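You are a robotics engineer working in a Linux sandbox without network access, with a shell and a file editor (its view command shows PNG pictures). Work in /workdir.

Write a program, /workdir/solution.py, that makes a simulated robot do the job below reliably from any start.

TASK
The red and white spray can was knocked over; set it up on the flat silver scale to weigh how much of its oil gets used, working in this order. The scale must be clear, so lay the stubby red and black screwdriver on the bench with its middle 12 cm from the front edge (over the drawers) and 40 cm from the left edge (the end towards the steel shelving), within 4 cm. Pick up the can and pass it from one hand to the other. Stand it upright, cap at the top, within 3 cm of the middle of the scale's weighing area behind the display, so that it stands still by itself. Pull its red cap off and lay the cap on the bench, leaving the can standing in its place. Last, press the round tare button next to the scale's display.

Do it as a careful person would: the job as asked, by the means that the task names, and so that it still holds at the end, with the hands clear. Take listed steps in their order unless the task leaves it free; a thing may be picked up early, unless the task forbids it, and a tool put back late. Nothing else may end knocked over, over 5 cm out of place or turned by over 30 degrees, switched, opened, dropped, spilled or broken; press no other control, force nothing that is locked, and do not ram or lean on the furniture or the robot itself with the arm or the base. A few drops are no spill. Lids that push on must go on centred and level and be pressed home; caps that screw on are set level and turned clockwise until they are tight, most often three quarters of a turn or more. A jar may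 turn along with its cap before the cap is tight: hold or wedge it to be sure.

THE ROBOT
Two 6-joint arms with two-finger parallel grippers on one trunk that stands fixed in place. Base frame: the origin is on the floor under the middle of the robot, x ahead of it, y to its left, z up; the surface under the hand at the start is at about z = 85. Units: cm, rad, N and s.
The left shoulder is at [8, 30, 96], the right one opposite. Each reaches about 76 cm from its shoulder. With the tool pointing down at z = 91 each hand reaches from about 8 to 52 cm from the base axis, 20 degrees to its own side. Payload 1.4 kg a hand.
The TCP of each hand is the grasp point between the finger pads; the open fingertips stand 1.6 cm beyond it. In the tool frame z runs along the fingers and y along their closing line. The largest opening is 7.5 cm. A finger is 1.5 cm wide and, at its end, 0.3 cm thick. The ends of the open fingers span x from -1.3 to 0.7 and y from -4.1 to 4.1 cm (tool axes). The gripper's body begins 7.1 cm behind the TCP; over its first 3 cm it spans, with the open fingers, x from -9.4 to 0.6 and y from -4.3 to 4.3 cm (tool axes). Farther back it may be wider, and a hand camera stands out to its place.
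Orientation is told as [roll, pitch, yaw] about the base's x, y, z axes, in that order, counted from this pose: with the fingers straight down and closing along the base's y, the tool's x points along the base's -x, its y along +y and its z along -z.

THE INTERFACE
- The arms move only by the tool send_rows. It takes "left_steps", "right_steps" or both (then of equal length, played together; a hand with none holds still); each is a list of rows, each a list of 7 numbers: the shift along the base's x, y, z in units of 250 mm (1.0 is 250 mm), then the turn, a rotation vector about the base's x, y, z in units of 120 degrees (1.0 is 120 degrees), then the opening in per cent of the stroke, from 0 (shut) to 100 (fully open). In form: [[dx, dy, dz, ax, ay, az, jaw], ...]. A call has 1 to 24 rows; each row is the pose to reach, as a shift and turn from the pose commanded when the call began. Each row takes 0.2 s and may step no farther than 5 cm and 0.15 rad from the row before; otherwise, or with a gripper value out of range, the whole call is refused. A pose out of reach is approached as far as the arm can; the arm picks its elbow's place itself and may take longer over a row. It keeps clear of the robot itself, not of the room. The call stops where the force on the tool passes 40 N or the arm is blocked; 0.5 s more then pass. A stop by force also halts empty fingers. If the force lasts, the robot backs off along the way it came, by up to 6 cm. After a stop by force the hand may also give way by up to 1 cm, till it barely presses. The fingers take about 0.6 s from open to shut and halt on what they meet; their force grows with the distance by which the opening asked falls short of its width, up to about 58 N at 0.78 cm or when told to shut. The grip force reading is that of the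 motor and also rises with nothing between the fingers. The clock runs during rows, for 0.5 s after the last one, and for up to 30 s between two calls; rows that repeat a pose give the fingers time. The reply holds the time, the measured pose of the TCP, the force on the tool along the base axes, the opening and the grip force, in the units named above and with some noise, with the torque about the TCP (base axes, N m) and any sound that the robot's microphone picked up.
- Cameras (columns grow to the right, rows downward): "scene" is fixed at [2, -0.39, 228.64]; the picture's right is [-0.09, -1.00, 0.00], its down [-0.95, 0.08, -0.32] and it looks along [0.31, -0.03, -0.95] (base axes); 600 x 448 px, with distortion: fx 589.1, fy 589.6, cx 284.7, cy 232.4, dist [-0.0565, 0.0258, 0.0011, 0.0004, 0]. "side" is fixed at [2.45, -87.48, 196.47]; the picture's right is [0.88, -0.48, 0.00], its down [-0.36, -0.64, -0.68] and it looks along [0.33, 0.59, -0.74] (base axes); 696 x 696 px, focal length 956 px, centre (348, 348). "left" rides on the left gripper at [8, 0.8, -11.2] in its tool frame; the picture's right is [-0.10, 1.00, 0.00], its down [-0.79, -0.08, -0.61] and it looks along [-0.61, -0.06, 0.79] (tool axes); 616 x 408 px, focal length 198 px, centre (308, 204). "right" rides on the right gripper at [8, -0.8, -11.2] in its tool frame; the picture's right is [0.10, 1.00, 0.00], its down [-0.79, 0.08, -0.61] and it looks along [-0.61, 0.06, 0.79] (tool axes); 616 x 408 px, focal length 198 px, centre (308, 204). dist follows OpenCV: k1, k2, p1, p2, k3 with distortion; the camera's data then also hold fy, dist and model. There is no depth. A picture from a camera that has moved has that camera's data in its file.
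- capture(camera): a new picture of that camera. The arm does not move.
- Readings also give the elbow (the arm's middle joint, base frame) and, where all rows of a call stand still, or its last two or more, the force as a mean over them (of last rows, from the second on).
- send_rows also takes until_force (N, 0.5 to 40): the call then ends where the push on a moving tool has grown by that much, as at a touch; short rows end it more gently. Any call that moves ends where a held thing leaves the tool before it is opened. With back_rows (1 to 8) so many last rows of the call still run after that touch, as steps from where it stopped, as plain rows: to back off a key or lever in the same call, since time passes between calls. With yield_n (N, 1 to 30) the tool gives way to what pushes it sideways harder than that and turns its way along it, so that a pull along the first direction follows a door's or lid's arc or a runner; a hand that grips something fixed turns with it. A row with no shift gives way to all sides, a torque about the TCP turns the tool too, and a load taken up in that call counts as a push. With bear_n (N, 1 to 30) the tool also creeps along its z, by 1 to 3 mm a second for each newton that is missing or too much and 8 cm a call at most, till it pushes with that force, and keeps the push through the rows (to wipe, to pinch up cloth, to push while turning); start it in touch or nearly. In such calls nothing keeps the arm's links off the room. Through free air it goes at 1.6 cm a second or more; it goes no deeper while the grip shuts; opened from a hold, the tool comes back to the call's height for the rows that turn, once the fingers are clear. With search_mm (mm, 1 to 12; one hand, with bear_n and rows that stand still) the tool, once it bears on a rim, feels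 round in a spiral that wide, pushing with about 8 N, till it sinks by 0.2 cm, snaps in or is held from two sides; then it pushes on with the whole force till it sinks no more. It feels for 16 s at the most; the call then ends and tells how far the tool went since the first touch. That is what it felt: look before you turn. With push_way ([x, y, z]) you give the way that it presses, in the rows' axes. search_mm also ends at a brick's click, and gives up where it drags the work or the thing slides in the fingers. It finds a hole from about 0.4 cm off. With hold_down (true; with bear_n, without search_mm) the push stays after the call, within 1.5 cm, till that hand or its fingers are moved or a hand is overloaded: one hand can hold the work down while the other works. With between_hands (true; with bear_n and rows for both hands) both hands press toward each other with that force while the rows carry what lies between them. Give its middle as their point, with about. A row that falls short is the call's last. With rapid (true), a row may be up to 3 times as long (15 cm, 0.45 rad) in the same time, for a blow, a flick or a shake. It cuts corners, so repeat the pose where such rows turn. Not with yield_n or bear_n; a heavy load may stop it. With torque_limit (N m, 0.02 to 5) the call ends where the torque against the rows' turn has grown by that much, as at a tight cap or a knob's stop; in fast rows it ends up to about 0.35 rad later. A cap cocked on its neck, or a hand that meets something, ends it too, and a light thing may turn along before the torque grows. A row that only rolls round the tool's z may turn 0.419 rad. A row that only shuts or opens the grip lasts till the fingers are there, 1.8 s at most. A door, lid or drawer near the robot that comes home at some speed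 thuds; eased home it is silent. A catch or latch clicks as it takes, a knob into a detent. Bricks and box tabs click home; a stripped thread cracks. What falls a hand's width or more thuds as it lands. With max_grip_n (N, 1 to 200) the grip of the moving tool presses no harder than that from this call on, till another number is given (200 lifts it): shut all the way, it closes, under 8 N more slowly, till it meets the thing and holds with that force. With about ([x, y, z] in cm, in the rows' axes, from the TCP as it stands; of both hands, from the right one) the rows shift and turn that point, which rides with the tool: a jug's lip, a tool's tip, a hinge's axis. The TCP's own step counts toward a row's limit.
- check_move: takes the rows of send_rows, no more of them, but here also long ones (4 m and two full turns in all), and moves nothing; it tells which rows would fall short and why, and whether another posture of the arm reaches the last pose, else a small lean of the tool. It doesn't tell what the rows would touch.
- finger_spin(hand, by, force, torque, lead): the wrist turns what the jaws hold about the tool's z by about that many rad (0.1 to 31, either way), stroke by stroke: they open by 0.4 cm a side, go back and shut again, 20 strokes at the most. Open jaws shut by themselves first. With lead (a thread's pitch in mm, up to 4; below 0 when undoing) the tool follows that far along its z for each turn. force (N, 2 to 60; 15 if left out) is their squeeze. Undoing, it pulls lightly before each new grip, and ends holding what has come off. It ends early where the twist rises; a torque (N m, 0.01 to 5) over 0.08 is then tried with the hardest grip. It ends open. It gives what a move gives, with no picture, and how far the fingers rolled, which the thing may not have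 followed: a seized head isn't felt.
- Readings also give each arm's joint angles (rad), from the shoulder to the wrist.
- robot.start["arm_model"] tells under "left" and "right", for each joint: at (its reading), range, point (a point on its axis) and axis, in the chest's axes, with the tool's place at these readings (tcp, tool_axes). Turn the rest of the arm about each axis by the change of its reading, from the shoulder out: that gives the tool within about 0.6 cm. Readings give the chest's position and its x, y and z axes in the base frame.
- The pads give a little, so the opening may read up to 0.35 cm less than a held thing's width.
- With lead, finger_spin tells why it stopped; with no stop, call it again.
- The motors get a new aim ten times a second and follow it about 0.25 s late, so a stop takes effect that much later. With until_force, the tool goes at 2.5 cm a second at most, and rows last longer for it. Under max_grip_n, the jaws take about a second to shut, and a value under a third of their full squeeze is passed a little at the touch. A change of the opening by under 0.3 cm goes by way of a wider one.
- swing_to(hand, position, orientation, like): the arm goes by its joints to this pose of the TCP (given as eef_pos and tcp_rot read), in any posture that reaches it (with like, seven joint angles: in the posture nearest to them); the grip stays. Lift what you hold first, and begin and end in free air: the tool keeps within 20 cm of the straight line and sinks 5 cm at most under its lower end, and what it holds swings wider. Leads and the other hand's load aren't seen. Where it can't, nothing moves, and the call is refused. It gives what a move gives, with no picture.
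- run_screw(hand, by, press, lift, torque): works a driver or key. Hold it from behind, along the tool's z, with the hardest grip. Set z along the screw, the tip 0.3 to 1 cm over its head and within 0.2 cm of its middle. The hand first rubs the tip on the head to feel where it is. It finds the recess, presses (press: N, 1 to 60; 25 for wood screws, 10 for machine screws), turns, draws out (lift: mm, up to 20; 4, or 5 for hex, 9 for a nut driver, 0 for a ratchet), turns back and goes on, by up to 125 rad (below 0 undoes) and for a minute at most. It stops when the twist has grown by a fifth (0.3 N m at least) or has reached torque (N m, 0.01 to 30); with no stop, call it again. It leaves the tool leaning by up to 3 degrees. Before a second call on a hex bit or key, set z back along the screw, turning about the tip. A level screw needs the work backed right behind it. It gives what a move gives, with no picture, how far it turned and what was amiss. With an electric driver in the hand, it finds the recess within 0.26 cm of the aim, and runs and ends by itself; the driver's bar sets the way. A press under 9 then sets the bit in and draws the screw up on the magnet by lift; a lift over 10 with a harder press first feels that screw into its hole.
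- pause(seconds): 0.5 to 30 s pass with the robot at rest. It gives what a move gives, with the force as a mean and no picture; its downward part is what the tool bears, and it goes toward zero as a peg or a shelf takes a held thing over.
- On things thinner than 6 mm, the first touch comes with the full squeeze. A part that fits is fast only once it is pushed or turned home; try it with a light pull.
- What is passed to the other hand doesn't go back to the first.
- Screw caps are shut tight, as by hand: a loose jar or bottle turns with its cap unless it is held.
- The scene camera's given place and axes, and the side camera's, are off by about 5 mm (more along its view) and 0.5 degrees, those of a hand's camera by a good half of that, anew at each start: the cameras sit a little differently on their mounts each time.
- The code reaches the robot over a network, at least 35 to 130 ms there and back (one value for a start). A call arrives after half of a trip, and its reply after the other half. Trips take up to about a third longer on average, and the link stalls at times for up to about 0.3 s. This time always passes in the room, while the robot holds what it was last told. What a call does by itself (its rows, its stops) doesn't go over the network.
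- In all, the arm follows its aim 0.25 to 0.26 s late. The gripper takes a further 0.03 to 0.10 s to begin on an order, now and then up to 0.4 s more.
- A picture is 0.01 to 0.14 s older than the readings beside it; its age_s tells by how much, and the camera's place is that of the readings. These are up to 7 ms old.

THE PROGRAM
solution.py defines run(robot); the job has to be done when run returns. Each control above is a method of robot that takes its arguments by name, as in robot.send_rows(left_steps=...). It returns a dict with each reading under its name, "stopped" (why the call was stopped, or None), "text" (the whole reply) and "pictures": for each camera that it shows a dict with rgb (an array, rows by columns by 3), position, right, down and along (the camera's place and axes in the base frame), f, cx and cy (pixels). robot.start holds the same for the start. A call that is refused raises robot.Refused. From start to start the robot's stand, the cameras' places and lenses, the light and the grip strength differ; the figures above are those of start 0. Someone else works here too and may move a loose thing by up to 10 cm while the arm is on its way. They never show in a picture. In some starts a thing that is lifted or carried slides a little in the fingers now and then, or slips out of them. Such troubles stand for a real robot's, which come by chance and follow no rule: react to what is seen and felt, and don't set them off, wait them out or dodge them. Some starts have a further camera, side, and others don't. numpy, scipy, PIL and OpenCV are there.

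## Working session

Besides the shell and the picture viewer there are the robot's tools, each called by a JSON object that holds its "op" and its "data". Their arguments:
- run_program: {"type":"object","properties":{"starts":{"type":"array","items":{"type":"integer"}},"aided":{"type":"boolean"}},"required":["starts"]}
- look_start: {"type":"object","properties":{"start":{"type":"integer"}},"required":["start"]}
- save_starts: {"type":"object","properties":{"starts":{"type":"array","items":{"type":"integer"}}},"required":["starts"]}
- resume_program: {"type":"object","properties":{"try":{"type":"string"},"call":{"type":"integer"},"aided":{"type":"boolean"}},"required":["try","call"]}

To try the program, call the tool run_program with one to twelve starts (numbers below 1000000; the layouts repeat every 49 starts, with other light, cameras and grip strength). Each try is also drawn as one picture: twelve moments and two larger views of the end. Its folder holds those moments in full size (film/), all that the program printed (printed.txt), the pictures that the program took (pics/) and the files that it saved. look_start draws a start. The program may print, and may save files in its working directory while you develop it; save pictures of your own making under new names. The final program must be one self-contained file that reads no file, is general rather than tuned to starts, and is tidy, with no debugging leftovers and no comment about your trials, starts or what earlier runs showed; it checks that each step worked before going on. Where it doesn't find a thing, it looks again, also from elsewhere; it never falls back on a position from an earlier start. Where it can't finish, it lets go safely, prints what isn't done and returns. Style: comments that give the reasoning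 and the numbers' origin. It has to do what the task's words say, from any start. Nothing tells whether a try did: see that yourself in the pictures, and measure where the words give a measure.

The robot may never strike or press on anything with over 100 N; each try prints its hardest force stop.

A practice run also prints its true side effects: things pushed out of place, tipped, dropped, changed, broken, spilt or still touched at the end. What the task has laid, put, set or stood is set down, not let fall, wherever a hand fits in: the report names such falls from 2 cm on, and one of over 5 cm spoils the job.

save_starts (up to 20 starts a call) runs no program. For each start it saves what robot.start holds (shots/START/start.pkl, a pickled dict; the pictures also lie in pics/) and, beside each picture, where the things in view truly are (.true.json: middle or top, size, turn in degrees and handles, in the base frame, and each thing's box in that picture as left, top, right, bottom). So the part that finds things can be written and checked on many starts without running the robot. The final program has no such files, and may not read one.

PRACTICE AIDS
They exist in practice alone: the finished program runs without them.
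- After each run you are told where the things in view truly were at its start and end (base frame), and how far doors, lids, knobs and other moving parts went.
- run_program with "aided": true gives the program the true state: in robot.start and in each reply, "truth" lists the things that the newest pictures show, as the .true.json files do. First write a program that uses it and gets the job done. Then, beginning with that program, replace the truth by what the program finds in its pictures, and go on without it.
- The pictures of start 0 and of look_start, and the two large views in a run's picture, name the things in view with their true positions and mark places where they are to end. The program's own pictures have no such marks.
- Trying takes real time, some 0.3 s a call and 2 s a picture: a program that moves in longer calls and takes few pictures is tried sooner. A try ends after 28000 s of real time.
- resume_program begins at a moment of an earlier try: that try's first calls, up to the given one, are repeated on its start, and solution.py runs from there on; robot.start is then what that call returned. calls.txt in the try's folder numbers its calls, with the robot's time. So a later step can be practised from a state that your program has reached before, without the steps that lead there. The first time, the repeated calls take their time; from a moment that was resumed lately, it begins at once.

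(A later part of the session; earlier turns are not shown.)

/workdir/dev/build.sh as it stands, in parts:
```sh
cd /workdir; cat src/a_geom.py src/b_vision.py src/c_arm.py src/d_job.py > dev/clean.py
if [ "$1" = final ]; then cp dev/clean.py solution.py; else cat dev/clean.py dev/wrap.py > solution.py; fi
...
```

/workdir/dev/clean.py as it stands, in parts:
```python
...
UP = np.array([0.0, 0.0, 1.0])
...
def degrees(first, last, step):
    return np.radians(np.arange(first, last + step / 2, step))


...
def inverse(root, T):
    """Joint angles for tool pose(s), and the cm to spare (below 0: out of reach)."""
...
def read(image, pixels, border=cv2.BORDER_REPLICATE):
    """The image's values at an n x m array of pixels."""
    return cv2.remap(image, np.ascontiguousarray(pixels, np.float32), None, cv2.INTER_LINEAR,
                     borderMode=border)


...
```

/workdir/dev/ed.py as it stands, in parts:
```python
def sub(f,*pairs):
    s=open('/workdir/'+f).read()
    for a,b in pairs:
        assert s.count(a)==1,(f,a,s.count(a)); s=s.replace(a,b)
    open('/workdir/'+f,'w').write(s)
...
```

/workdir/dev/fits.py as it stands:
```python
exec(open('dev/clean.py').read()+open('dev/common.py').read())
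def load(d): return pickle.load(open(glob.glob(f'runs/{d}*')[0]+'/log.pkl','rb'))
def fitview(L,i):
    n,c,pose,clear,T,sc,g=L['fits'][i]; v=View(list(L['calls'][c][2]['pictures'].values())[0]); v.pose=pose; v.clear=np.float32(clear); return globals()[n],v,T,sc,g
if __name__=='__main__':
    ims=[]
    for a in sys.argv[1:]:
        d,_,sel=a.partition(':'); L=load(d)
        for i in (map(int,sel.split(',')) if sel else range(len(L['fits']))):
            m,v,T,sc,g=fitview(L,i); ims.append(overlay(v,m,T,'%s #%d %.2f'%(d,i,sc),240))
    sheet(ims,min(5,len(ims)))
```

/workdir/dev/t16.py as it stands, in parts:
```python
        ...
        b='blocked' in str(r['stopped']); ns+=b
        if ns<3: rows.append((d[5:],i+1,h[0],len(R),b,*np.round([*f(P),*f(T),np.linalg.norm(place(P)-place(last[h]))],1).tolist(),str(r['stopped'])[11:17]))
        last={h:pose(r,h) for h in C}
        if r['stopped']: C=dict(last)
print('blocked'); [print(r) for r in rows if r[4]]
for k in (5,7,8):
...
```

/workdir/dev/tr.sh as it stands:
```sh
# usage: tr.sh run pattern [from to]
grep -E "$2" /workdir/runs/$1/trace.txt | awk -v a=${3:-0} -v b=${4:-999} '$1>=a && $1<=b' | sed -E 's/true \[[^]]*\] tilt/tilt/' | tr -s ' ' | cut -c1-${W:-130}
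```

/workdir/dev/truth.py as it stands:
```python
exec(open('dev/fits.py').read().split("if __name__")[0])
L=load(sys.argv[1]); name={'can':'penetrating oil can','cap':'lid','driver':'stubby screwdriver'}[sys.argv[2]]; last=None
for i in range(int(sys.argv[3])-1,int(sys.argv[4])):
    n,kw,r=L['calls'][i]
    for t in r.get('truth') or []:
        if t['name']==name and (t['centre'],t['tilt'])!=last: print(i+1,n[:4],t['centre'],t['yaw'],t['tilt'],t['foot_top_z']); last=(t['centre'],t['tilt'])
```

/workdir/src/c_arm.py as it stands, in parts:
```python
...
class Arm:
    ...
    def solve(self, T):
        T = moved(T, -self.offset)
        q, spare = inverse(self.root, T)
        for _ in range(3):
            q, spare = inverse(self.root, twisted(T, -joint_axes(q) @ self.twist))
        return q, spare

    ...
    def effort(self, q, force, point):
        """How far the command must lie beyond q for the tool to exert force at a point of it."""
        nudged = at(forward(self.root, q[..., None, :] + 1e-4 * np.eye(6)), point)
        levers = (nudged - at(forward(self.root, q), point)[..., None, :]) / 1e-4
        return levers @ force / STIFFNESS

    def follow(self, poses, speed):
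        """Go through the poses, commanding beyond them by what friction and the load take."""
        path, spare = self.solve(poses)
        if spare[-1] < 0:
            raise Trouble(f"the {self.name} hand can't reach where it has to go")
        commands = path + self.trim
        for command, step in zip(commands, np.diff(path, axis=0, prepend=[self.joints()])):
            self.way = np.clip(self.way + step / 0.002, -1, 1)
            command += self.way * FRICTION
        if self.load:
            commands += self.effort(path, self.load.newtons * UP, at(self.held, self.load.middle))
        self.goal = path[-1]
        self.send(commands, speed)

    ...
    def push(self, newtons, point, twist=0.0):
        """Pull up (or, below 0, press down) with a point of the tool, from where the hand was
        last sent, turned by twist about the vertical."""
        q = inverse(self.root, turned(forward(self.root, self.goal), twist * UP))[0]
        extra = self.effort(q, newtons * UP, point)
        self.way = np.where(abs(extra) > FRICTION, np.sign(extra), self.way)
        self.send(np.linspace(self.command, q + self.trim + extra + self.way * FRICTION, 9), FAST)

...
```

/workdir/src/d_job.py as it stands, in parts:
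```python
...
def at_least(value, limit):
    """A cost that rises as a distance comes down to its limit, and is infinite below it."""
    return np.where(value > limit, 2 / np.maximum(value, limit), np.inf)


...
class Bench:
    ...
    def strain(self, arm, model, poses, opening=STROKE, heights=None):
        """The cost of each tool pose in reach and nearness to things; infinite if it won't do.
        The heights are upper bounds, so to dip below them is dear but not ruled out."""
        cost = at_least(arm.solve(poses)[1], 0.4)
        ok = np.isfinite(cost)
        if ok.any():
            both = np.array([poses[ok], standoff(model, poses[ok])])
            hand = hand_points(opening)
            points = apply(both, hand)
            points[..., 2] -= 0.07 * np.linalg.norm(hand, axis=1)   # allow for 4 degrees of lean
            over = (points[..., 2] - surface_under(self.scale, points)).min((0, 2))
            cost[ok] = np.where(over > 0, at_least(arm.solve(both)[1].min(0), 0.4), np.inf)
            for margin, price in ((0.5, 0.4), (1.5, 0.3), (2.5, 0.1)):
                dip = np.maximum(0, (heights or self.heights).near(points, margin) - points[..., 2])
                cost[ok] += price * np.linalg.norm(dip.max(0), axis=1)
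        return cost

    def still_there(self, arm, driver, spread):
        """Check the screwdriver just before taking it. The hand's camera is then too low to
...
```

```bash
cd /workdir; python - <<'EOF'
s=open('dev/t16.py').read()
s=s.replace("str(r['stopped'])[11:17]))","np.degrees(inverse(root,C[h])[0]-inverse(root,P)[0]).round(1),A[2+k].round(1),inverse(root,P)[0][4].round(2)))")
s=s[:s.index("print('blocked')")]+'''
f=lambda r:print(*r[:3],*r[4:9],*r[10:])
[f(r) for r in rows if r[4] or (r[0]=='018_start19' and r[1] in(68,74))]
rows=[r for r in rows if not r[4] and not (r[0]=='014_start7' and r[1]>130)]
for k in (3,4):
    print('top',k); [f(r) for r in sorted(rows,key=lambda r:-abs(r[10][k]-r[11][k-2]))[:4]]
print('pitch sum'); [f(r) for r in sorted(rows,key=lambda r:r[10][1:4].sum()-r[11][1])[:4]]
print(sorted({(r[11][1].item(),r[2]) for r in rows}))
'''
exec(s)
EOF
```

```text
014_start7 130 l True 11.4 18.7 11.6 18.7 [-0.2  5.2  3.  10.6 -1.5  0.2] [ 0.9 -0.7  1.3 -1. ] 0.86
014_start7 424 l True 11.2 18.1 11.4 18.1 [ 0.1  5.5  2.6 10.3 -1.5  0.3] [ 0.9 -0.7  1.3 -1. ] 0.86
018_start19 68 l False 2.1 4.0 3.8 12.5 [-0.3 -0.3 -1.  -3.3 -0.2 -1.1] [-0.2  8.   1.1 -0.8] 0.7
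018_start19 74 l False 3.4 5.7 5.6 14.1 [-0.2 -0.6 -1.7 -3.2  0.1  0.5] [-0.2  8.   1.1 -0.8] 0.42
018_start19 76 l True 4.3 8.3 6.4 16.7 [-0.1 -0.8 -1.  -6.5  0.4 -0. ] [-0.2  8.   1.1 -0.8] 0.43
018_start19 77 l True 5.8 8.7 7.9 17.0 [-0.2 -3.3 -0.5 -4.8  0.2  0.2] [-0.2  8.   1.1 -0.8] 0.43
top 3
018_start19 68 l False 2.1 4.0 3.8 12.5 [-0.3 -0.3 -1.  -3.3 -0.2 -1.1] [-0.2  8.   1.1 -0.8] 0.7
018_start19 74 l False 3.4 5.7 5.6 14.1 [-0.2 -0.6 -1.7 -3.2  0.1  0.5] [-0.2  8.   1.1 -0.8] 0.42
017_start10 111 l False 2.9 6.0 4.6 11.6 [-0.2 -0.2 -0.6 -5.3  0.   0.3] [1.2 5.4 0.4 1.1] -0.11
017_start10 109 l False 2.6 5.3 4.2 10.8 [-0.1 -0.4 -0.4 -4.6 -0.1  0.1] [1.2 5.4 0.4 1.1] -0.09
top 4
014_start9 30 l False 2.9 12.9 3.3 12.3 [ -2.1  -4.8   9.6  -5.5 -10.4 -10.1] [-0.  -1.5 -0.2  0.2] -0.49
018_start17 34 l False 1.8 3.5 2.4 5.5 [-0.1  1.   0.6  1.8  1.   0. ] [-1.2  0.2 -4.   3.1] -0.66
018_start17 28 l False 1.5 1.8 2.2 4.8 [ 0.2 -1.2 -0.2 -0.1  0.8  0.3] [-1.2  0.2 -4.   3.1] 0.8
018_start17 32 l False 1.0 1.7 1.8 5.2 [-0.1  0.8  0.2  0.8  0.6 -0.2] [-1.2  0.2 -4.   3.1] -0.65
pitch sum
014_start7 129 r False 7.5 13.4 8.0 15.0 [ 0.1 -3.3 -2.1 -7.9 -1.9  0.1] [ 0.4  1.5  1.6 -0. ] -0.59
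018_start19 74 l False 3.4 5.7 5.6 14.1 [-0.2 -0.6 -1.7 -3.2  0.1  0.5] [-0.2  8.   1.1 -0.8] 0.42
013_start2 108 r False 5.9 10.1 6.5 10.7 [ 0.  -2.5 -2.  -5.6 -1.6  0.3] [-0.9  2.8 -1.  -5.5] -0.58
017_start10 107 l False 5.2 7.2 6.6 13.1 [ 0.1 -2.4 -1.7 -3.1 -0.  -0.1] [1.2 5.4 0.4 1.1] -0.4
[(-4.8, 'r'), (-2.0, 'r'), (-1.5, 'l'), (-1.2, 'r'), (-0.9, 'r'), (-0.8, 'l'), (-0.7, 'l'), (-0.7, 'r'), (-0.2, 'l'), (-0.2, 'r'), (-0.1, 'l'), (0.0, 'r'), (0.2, 'l'), (0.5, 'r'), (0.6, 'r'), (0.8, 'r'), (0.9, 'r'), (1.0, 'r'), (1.1, 'l'), (1.2, 'l'), (1.3, 'l'), (1.3, 'r'), (1.5, 'r'), (1.9, 'r'), (2.2, 'l'), (2.3, 'l'), (2.4, 'l'), (2.5, 'r'), (2.7, 'l'), (2.8, 'r'), (3.0, 'r'), (3.1, 'l'), (3.2, 'l'), (3.2, 'r'), (3.3, 'l'), (3.4, 'l'), (3.6, 'l'), (5.4, 'l'), (8.0, 'l')]
```

```bash
cd /workdir; grep -A1 'heard: pop' runs/01[78]*/trace.txt | grep push | awk '{print $2,$4,$5}' | sort | uniq -c
cat > /tmp/e.py <<'EOF'
exec(open('/workdir/dev/ed.py').read())
sub('src/c_arm.py',
('''    def follow(self, poses, speed):
''','''    def strength(self, q, way=1):
        """The newtons that the hand may lift (or, with way -1, press down with). The robot takes
        an arm to be blocked if a joint ends a call 0.2 rad from its command, and the readings'
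        error counts towards that. A tenth is left for friction and doubt."""
        lag = self.effort(q, way * UP, np.zeros(3))[..., 3:]
        return ((0.18 + np.sign(lag) * self.twist[1:]) / (abs(lag) + 1e-6)).min(-1)

    def follow(self, poses, speed):
'''),
('''        extra = self.effort(q, newtons * UP, point)
''','''        newtons = np.clip(newtons, -max(2.5, self.strength(q, -1)), max(2.5, self.strength(q)))
        extra = self.effort(q, newtons * UP, point)
'''))
sub('src/d_job.py',
('''        cost = at_least(arm.solve(poses)[1], 0.4)
        ok = np.isfinite(cost)
''','''        q, spare = arm.solve(poses)
        cost, ok = np.full(spare.shape, np.inf), spare > 0.4
'''),
('''                cost[ok] += price * np.linalg.norm(dip.max(0), axis=1)
''','''                cost[ok] += price * np.linalg.norm(dip.max(0), axis=1)
            if isinstance(model, Round):
                cost[ok] += 4 * np.maximum(0, 1.4 * model.newtons - arm.strength(q[ok]))
'''),
('''"""The cost of each tool pose in reach and nearness to things; infinite if it won't do.
        The heights are upper bounds, so to dip below them is dear but not ruled out."""''','''"""The cost of each tool pose in reach, nearness to things and load; infinite if it won't
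        do. The heights are upper bounds, so to dip below them is dear but not ruled out."""'''))
sub('dev/truth.py',("'cap':'lid',","'cap':'lid','tape':'tape measure',"))
EOF
python /tmp/e.py; sh dev/build.sh; python dev/truth.py 018_start20 tape 1 184;  python dev/truth.py 018_start20 can 45 100; W=120 sh dev/tr.sh 018_start20 'TEXT|r travel|jaws 0' 45 98
```

```text
      8 r 4 [4.]
      1 r 5 [-4.]
      2 r 6 [6.]
1 send [54.0, -15.0, 88.3] -90.0 1 [85.0, 91.7]
57 send [53.2, -14.9, 88.3] -95.0 1 [85.0, 91.7]
78 send [52.6, -14.8, 88.3] -88.0 1 [85.0, 91.7]
98 send [51.6, -14.8, 88.4] -88.0 1 [85.0, 91.7]
100 send [51.6, -14.8, 88.3] -88.0 1 [85.0, 91.7]
45 capt [59.4, -32.6, 88.3] -150.0 90 [83.6, 93.0]
55 send [57.8, -32.1, 93.1] -151.0 90 [88.4, 97.8]
57 send [64.6, -14.2, 88.3] -83.0 90 [84.2, 92.5]
58 send [64.6, -14.4, 88.3] -83.0 90 [84.0, 92.6]
77 send [64.7, -14.5, 88.3] -83.0 90 [84.0, 92.6]
78 send [63.0, -15.8, 88.3] -88.0 90 [84.1, 92.5]
98 send [61.3, -15.7, 93.3] -90.0 89 [88.9, 97.6]
100 send [44.7, -0.2, 105.7] -75.0 51 [97.5, 113.9]
 46 r travel [ 55.6 -28.3 95.9] az-36 p67 err [-0.2 0.09 -0.45] [-0.6 -0.2 0.1] sp2.7 w 7.48
 54 r jaws 0.0 6.54 59.8 [ 57.7 -29.4 88.1] az-36 p67
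 57 TEXT ['heard: thud', 'stopped in row 16 (right hand): the held thing left the tool; the commanded pose is now the me
 61 r travel [ 31. -40. 105.] az-20 p60 err [-0.22 -0.12 0.14] [ 0.1 -0.4 0.3] sp4.3 w 1.61
 66 r travel [ 54. -17.2 103. ] az15 p50 err [-0.01 -0.25 0.24] [0.5 0.1 0.7] sp5.5 w 1.61
 69 r travel [ 57.9 -14.4 95.6] az0 p54 err [-0.11 -0.31 -0.08] [ 0.1 -0.4 0.5] sp3.4 w 7.5
 77 r jaws 0.0 6.47 59.4 [ 61. -14.8 88.4] az0 p55
 78 TEXT ['stopped in row 13 (right hand): the held thing left the tool; the commanded pose is now the measured one']
 82 r travel [ 31. -40. 105.] az-20 p60 err [-0.09 0.1 -0.14] [-0.1 -0.5 -0.2] sp4.3 w 1.61
 87 r travel [ 54.2 -18. 103. ] az14 p50 err [ 0.04 -0.14 -0.09] [ 0.2 -0. 0.1] sp5.5 w 1.61
 90 r travel [ 56.3 -15.1 95.6] az-5 p54 err [ 0.11 -0.07 -0.22] [-0.1 0.1 -0.2] sp4.5 w 7.5
 97 r jaws 0.0 6.48 60.4 [ 59.8 -15.9 88.2] az-4 p54
```

```bash
cd /workdir && cat src/c_arm.py
```

```text
# -------------------------------------------------------------------------------------- arms

# The joints act as springs with dry friction. The numbers come from how far the readings trail
# the commands, with and without a known weight in the hand.
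STIFFNESS = 100 * np.array([80.0, 80.0, 80.0, 10.0, 10.0, 10.0])        # N cm per rad
FRICTION = np.radians([0.2, 0.57, 0.42, 0.3, 0.3, 0.3])
TWIST_SPREAD = np.radians([0.5, 2.0, 2.0, 3.0])     # of the readings' error about joint_axes
FAST, SLOW = 4.0, 1.2                               # cm a row
LEEWAY = 1.6                                        # the jaws open by this much to let go


class Arm:
    """One arm with its camera. The poses that it takes and gives are where the tool truly is,
    as far as its pictures have shown how that differs from the readings."""

    def __init__(self, robot, name, readings, both):
        self.robot, self.name = robot, name
        self.readings, self.both = readings, both       # the two arms share these
        self.root = np.array(robot.start["arm_model"][name]["point"][0][:2])
        self.side = np.sign(self.root[1])
        # Out of the scene camera's way and over all that stands on the bench.
        self.home = moved(aim(0.35 * self.side, 1.05), [31, 40 * self.side, BENCH_Z + 20])
        self.camera = np.linalg.inv(self.read_pose()) @ View(robot.start["pictures"][name]).pose
        self.room = np.eye(4)                   # a frame whose axes run along the bench's sides
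        self.mounts, self.levels = [], []       # what pictures showed of the fingers and the room
        self.twist, self.offset = np.zeros(4), np.zeros(3)
        self.start_afresh()
        self.jaw = 100.0
        self.heard = ""
        self.load, self.held = None, None       # the model of what it holds, and its pose in it

    def reading(self, what):
        return self.readings[f"{self.name}_{what}"]

    def read_pose(self):
        roll, pitch, yaw = self.reading("tcp_rot")
        return (shift(*self.reading("eef_pos")) @ turn(z=yaw) @ turn(y=pitch) @ turn(x=roll)
                @ turn(y=np.pi))

    def joints(self):
        return inverse(self.root, self.read_pose())[0]

    def pose_at(self, q):
        return moved(twisted(forward(self.root, q), joint_axes(q) @ self.twist), self.offset)

    def pose(self):
        return self.pose_at(self.joints())

    def solve(self, T):
        T = moved(T, -self.offset)
        q, spare = inverse(self.root, T)
        for _ in range(3):
            q, spare = inverse(self.root, twisted(T, -joint_axes(q) @ self.twist))
        return q, spare

    # Seeing

    def look(self):
        """A picture with its camera's true pose. Each also improves the arm's calibration."""
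        view = View(self.robot.capture(camera=self.name)["pictures"][self.name])
        tool = view.pose @ np.linalg.inv(self.camera)
        q, opening = inverse(self.root, tool)[0], self.reading("grip_width")
        if self.jaw == 100 and len(self.mounts) < 3:
            seen, score = FINGERS.fit(view, tool, (0.25, 0.25, 0.25, 0.3, 0.3, 0.3))
            if score > 0.4:
                error = np.linalg.inv(seen) @ tool
                self.mounts.append(np.r_[place(error), rotation_between(np.eye(4), error)])
        mount = np.median(self.mounts or [np.zeros(6)], axis=0)
        camera = shift(*mount[:3]) @ turn(*mount[3:]) @ self.camera

        view.pose = self.pose_at(q) @ camera
        for corners in finger_pieces(opening) + [HAND_BODY]:
            view.hide(apply(self.pose_at(q), corners))
        lack = level_by_room(view, self.room, np.radians([3.0 if len(self.levels) < 3 else 0.7] * 3))
        if lack is not None:
            self.levels.append((joint_axes(q), joint_axes(q) @ self.twist + lack))
            axes, errors = map(np.array, zip(*self.levels))
            # One picture is good to 0.3 degrees, but now and then it is misled.
            self.twist = least_squares(
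                lambda twist: np.r_[((axes @ twist - errors) / np.radians(0.3)).ravel(),
                                    0.5 * twist / TWIST_SPREAD], self.twist, loss="soft_l1").x
        view.pose = self.pose_at(q) @ camera
        return view

    # Moving

    def start_afresh(self):
        """Rows count from the robot's last command. At the start and after a stop of either
        arm, that is the measured pose."""
        self.command = self.goal = self.joints()
        self.way = np.zeros(6)      # the way that each joint last turned, -1 to 1
        self.trim = np.zeros(6)     # what the commands were found to lack hereabouts

    def send(self, commands, speed):
        """Play a path of joint commands as rows, gathering and losing speed gently."""
        commands = np.vstack([self.command, np.clip(commands, COMMAND_LOW, COMMAND_HIGH)])
        poses = forward(self.root, commands)
        rows_needed = np.cumsum(np.r_[0, 1e-6 + np.maximum(
            np.linalg.norm(np.diff(place(poses), axis=0), axis=1) / speed,
            np.linalg.norm(rotation_between(poses[:-1], poses[1:]), axis=1) / (0.033 * speed))])
        count = int(1.5 * rows_needed[-1]) + 1      # the peak speed is 1.5 times the mean
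        t = np.minimum(np.arange(1, count + 2) / count, 1)      # and a row to come to rest
        eased = (3 - 2 * t) * t ** 2 * rows_needed[-1]
        path = np.array([np.interp(eased, rows_needed, joint) for joint in commands.T]).T
        for part in np.array_split(path, (len(path) + 23) // 24):
            start, poses = forward(self.root, self.command), forward(self.root, part)
            rows = np.c_[(place(poses) - place(start)) / 25,
                         rotation_between(start, poses) / np.radians(120), [self.jaw] * len(part)]
            try:
                reply = self.robot.send_rows(**{f"{self.name}_steps": rows.tolist()})
            except self.robot.Refused as refusal:
                raise Trouble(f"a move of the {self.name} hand was refused: {refusal}")
            self.readings.update(reply)
            self.heard += str(reply.get("heard") or "")
            self.command = part[-1]
            if reply["stopped"]:
                for arm in self.both:
                    arm.start_afresh()
                raise Trouble(f"the {self.name} hand stopped: {reply['stopped']}")

    def effort(self, q, force, point):
        """How far the command must lie beyond q for the tool to exert force at a point of it."""
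        nudged = at(forward(self.root, q[..., None, :] + 1e-4 * np.eye(6)), point)
        levers = (nudged - at(forward(self.root, q), point)[..., None, :]) / 1e-4
        return levers @ force / STIFFNESS

    def strength(self, q, way=1):
        """The newtons that the hand may lift (or, with way -1, press down with). The robot takes
        an arm to be blocked if a joint ends a call 0.2 rad from its command, and the readings'
        error counts towards that. A tenth is left for friction and doubt."""
        lag = self.effort(q, way * UP, np.zeros(3))[..., 3:]
        return ((0.18 + np.sign(lag) * self.twist[1:]) / (abs(lag) + 1e-6)).min(-1)

    def follow(self, poses, speed):
        """Go through the poses, commanding beyond them by what friction and the load take."""
        path, spare = self.solve(poses)
        if spare[-1] < 0:
            raise Trouble(f"the {self.name} hand can't reach where it has to go")
        commands = path + self.trim
        for command, step in zip(commands, np.diff(path, axis=0, prepend=[self.joints()])):
            self.way = np.clip(self.way + step / 0.002, -1, 1)
            command += self.way * FRICTION
        if self.load:
            commands += self.effort(path, self.load.newtons * UP, at(self.held, self.load.middle))
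        self.goal = path[-1]
        self.send(commands, speed)

    def move(self, goal, speed=SLOW):
        """Go along a straight line."""
        start = self.pose()
        offset = place(goal) - place(start)
        count = 2 + int(np.linalg.norm(offset) / 0.3)
        t = np.arange(1, count + 1)[:, None] / count
        self.follow(moved(turned(start, t * rotation_between(start, goal)), t * offset), speed)

    def settle(self, goal):
        """Go to goal and make up what the readings still lack, above all across the jaws."""
        for _ in range(4):
            self.move(goal)
            error = np.linalg.inv(goal) @ self.pose()
            if (abs(place(error)) < [0.25, 0.12, 0.25]).all() and lean(error) < 1:
                break
            if np.linalg.norm(place(error)) > 1.5:
                raise Trouble(f"the {self.name} hand is held up by something")
            self.trim += 0.5 * (self.goal - self.joints())

    def travel(self, goal, heights):
        """Go to a far pose evenly in all joints, so within their ranges, but raised wherever
        the hand or its load would pass less than 3 cm over something."""
        self.trim = np.zeros(6)
        poses = self.pose_at(np.linspace(self.joints(), self.solve(goal)[0], 60))
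        outline = hand_points(self.reading("grip_width"))
        if self.load:
            outline = np.vstack([outline, self.load.hull(self.held)])
        points = apply(poses, outline)
        gap = (points[..., 2] - heights.near(points, 2.5)).min(1)
        run = np.cumsum(np.r_[0, np.linalg.norm(np.diff(points[..., :2], axis=0), axis=2).max(1)])
        # The two ends are taken as free. Near them the path climbs at 2 in 1.
        wanted = np.minimum(3.0, np.minimum(gap[0] + 2 * run, gap[-1] + 2 * (run[-1] - run)))
        lift = np.maximum(0, (wanted - gap - abs(run[:, None] - run)).max(1))
        t = np.linspace(0, 1, 8)[1:, None]
        self.follow(np.concatenate([moved(poses[0], t * lift[0] * UP),
                                    moved(poses, lift[:, None] * UP),
                                    moved(goal, (1 - t) * lift[-1] * UP)]), FAST)
        # In free air the hand arrives within 0.4 cm, unless a stop has left the command in doubt.
        error = np.linalg.inv(goal) @ self.pose()
        if np.linalg.norm(place(error)) > 0.7 or lean(error) > 2:
            self.command = self.command + self.joints() - self.goal
            self.move(goal)

    def push(self, newtons, point, twist=0.0):
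        """Pull up (or, below 0, press down) with a point of the tool, from where the hand was
        last sent, turned by twist about the vertical."""
        q = inverse(self.root, turned(forward(self.root, self.goal), twist * UP))[0]
        newtons = np.clip(newtons, -max(2.5, self.strength(q, -1)), max(2.5, self.strength(q)))
        extra = self.effort(q, newtons * UP, point)
        self.way = np.where(abs(extra) > FRICTION, np.sign(extra), self.way)
        self.send(np.linspace(self.command, q + self.trim + extra + self.way * FRICTION, 9), FAST)

    def relax(self):
        """Stop pushing, so that the hand doesn't spring away when it lets go."""
        self.goal, self.way, self.trim = self.joints(), np.zeros(6), np.zeros(6)
        self.send(np.linspace(self.command, self.goal, 9), SLOW)

    def set_jaws(self, opening):
        jaw = float(np.clip(100 * opening / STROKE, 0, 100))
        if jaw != self.jaw:
            self.jaw = jaw
            self.send(self.command[None], SLOW)

    def grip(self, model, thing):
        """Shut on a round thing. The jaws centre the can and the cap and turn them square."""
        self.set_jaws(0)
        inside = np.linalg.inv(self.pose()) @ thing
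        x, y, z = axis(inside)
        skew, off = (-np.arcsin(y), inside[1, 3]) if model is DRIVER else (0.0, 0.0)
        self.load = model
        self.held = shift(inside[0, 3], off, inside[2, 3]) @ turn(y=np.arctan2(x, z)) @ turn(x=skew)
        if not self.holds():
            raise Trouble(f"the {self.name} hand missed the {model.name}")

    def holds(self):
        """Whether the opening still matches the load; if not, the load is forgotten."""
        if self.load and not 0.7 < self.reading("grip_width") / (2 * self.load.radius) < 1.3:
            self.load = None
        return self.load is not None

    def slid(self, view):
        """The pose that fits a picture best, of those into which the load can slide and swivel
        between the pads."""
        x, z, swivel = grid(np.arange(-4, 4.1, 0.5), np.arange(-2, 2.1, 0.5), degrees(-30, 30, 3))
        poses = self.pose() @ turn(y=swivel) @ shift(x, 0, z) @ self.held
        return poses[self.load.rate(view, poses).argmax()]

    def check_load(self):
        """See that the load is still there, and how it lies in the hand now."""
        model = self.load
        if not self.holds():
            raise Trouble(f"the {model.name} slipped out of the {self.name} hand")
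        if model is DRIVER:     # the camera sees only its butt
            return
        # A swivel of 5 degrees moves the outline by only a pixel, so the first guess has none.
        view, guess = self.look(), self.pose() @ self.held
        thing, score = model.best_of(view, [(guess, (0.3, 0.05, 0.6, 0.5, 0, 0)),
                                            (self.slid(view), (0.3, 0.05, 0.3, 0.5, 2, 0))])
        if score > SEEN:
            self.held = np.linalg.inv(self.pose()) @ thing

    def set_down(self, goal):
        """Lower the load to goal, and on until a light push no longer makes the hand sink."""
        self.settle(moved(goal, 1.2 * UP))
        for _ in range(5):
            self.move(goal)
            before = place(self.pose())[2]
            self.push(self.load.newtons - 3.0, at(self.held, self.load.middle))
            if before - place(self.pose())[2] < 0.6:    # in free air 3 N make it 1.2 cm or more
                return
            goal = moved(goal, -0.7 * UP)
        raise Trouble(f"the {self.load.name} found nothing to rest on")

    def let_go(self):
        self.relax()
        self.load = None
        self.set_jaws(self.reading("grip_width") + LEEWAY)

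    def withdraw(self, goal):
        """Go straight towards goal without turning, as far as the arm can."""
        start = self.pose()
        poses = moved(start, np.linspace(0, 1, 30)[:, None] * (place(goal) - place(start)))
        reachable = np.cumprod(np.r_[True, self.solve(poses[1:])[1] > 0.3])
        self.move(poses[reachable.sum() - 1])
```

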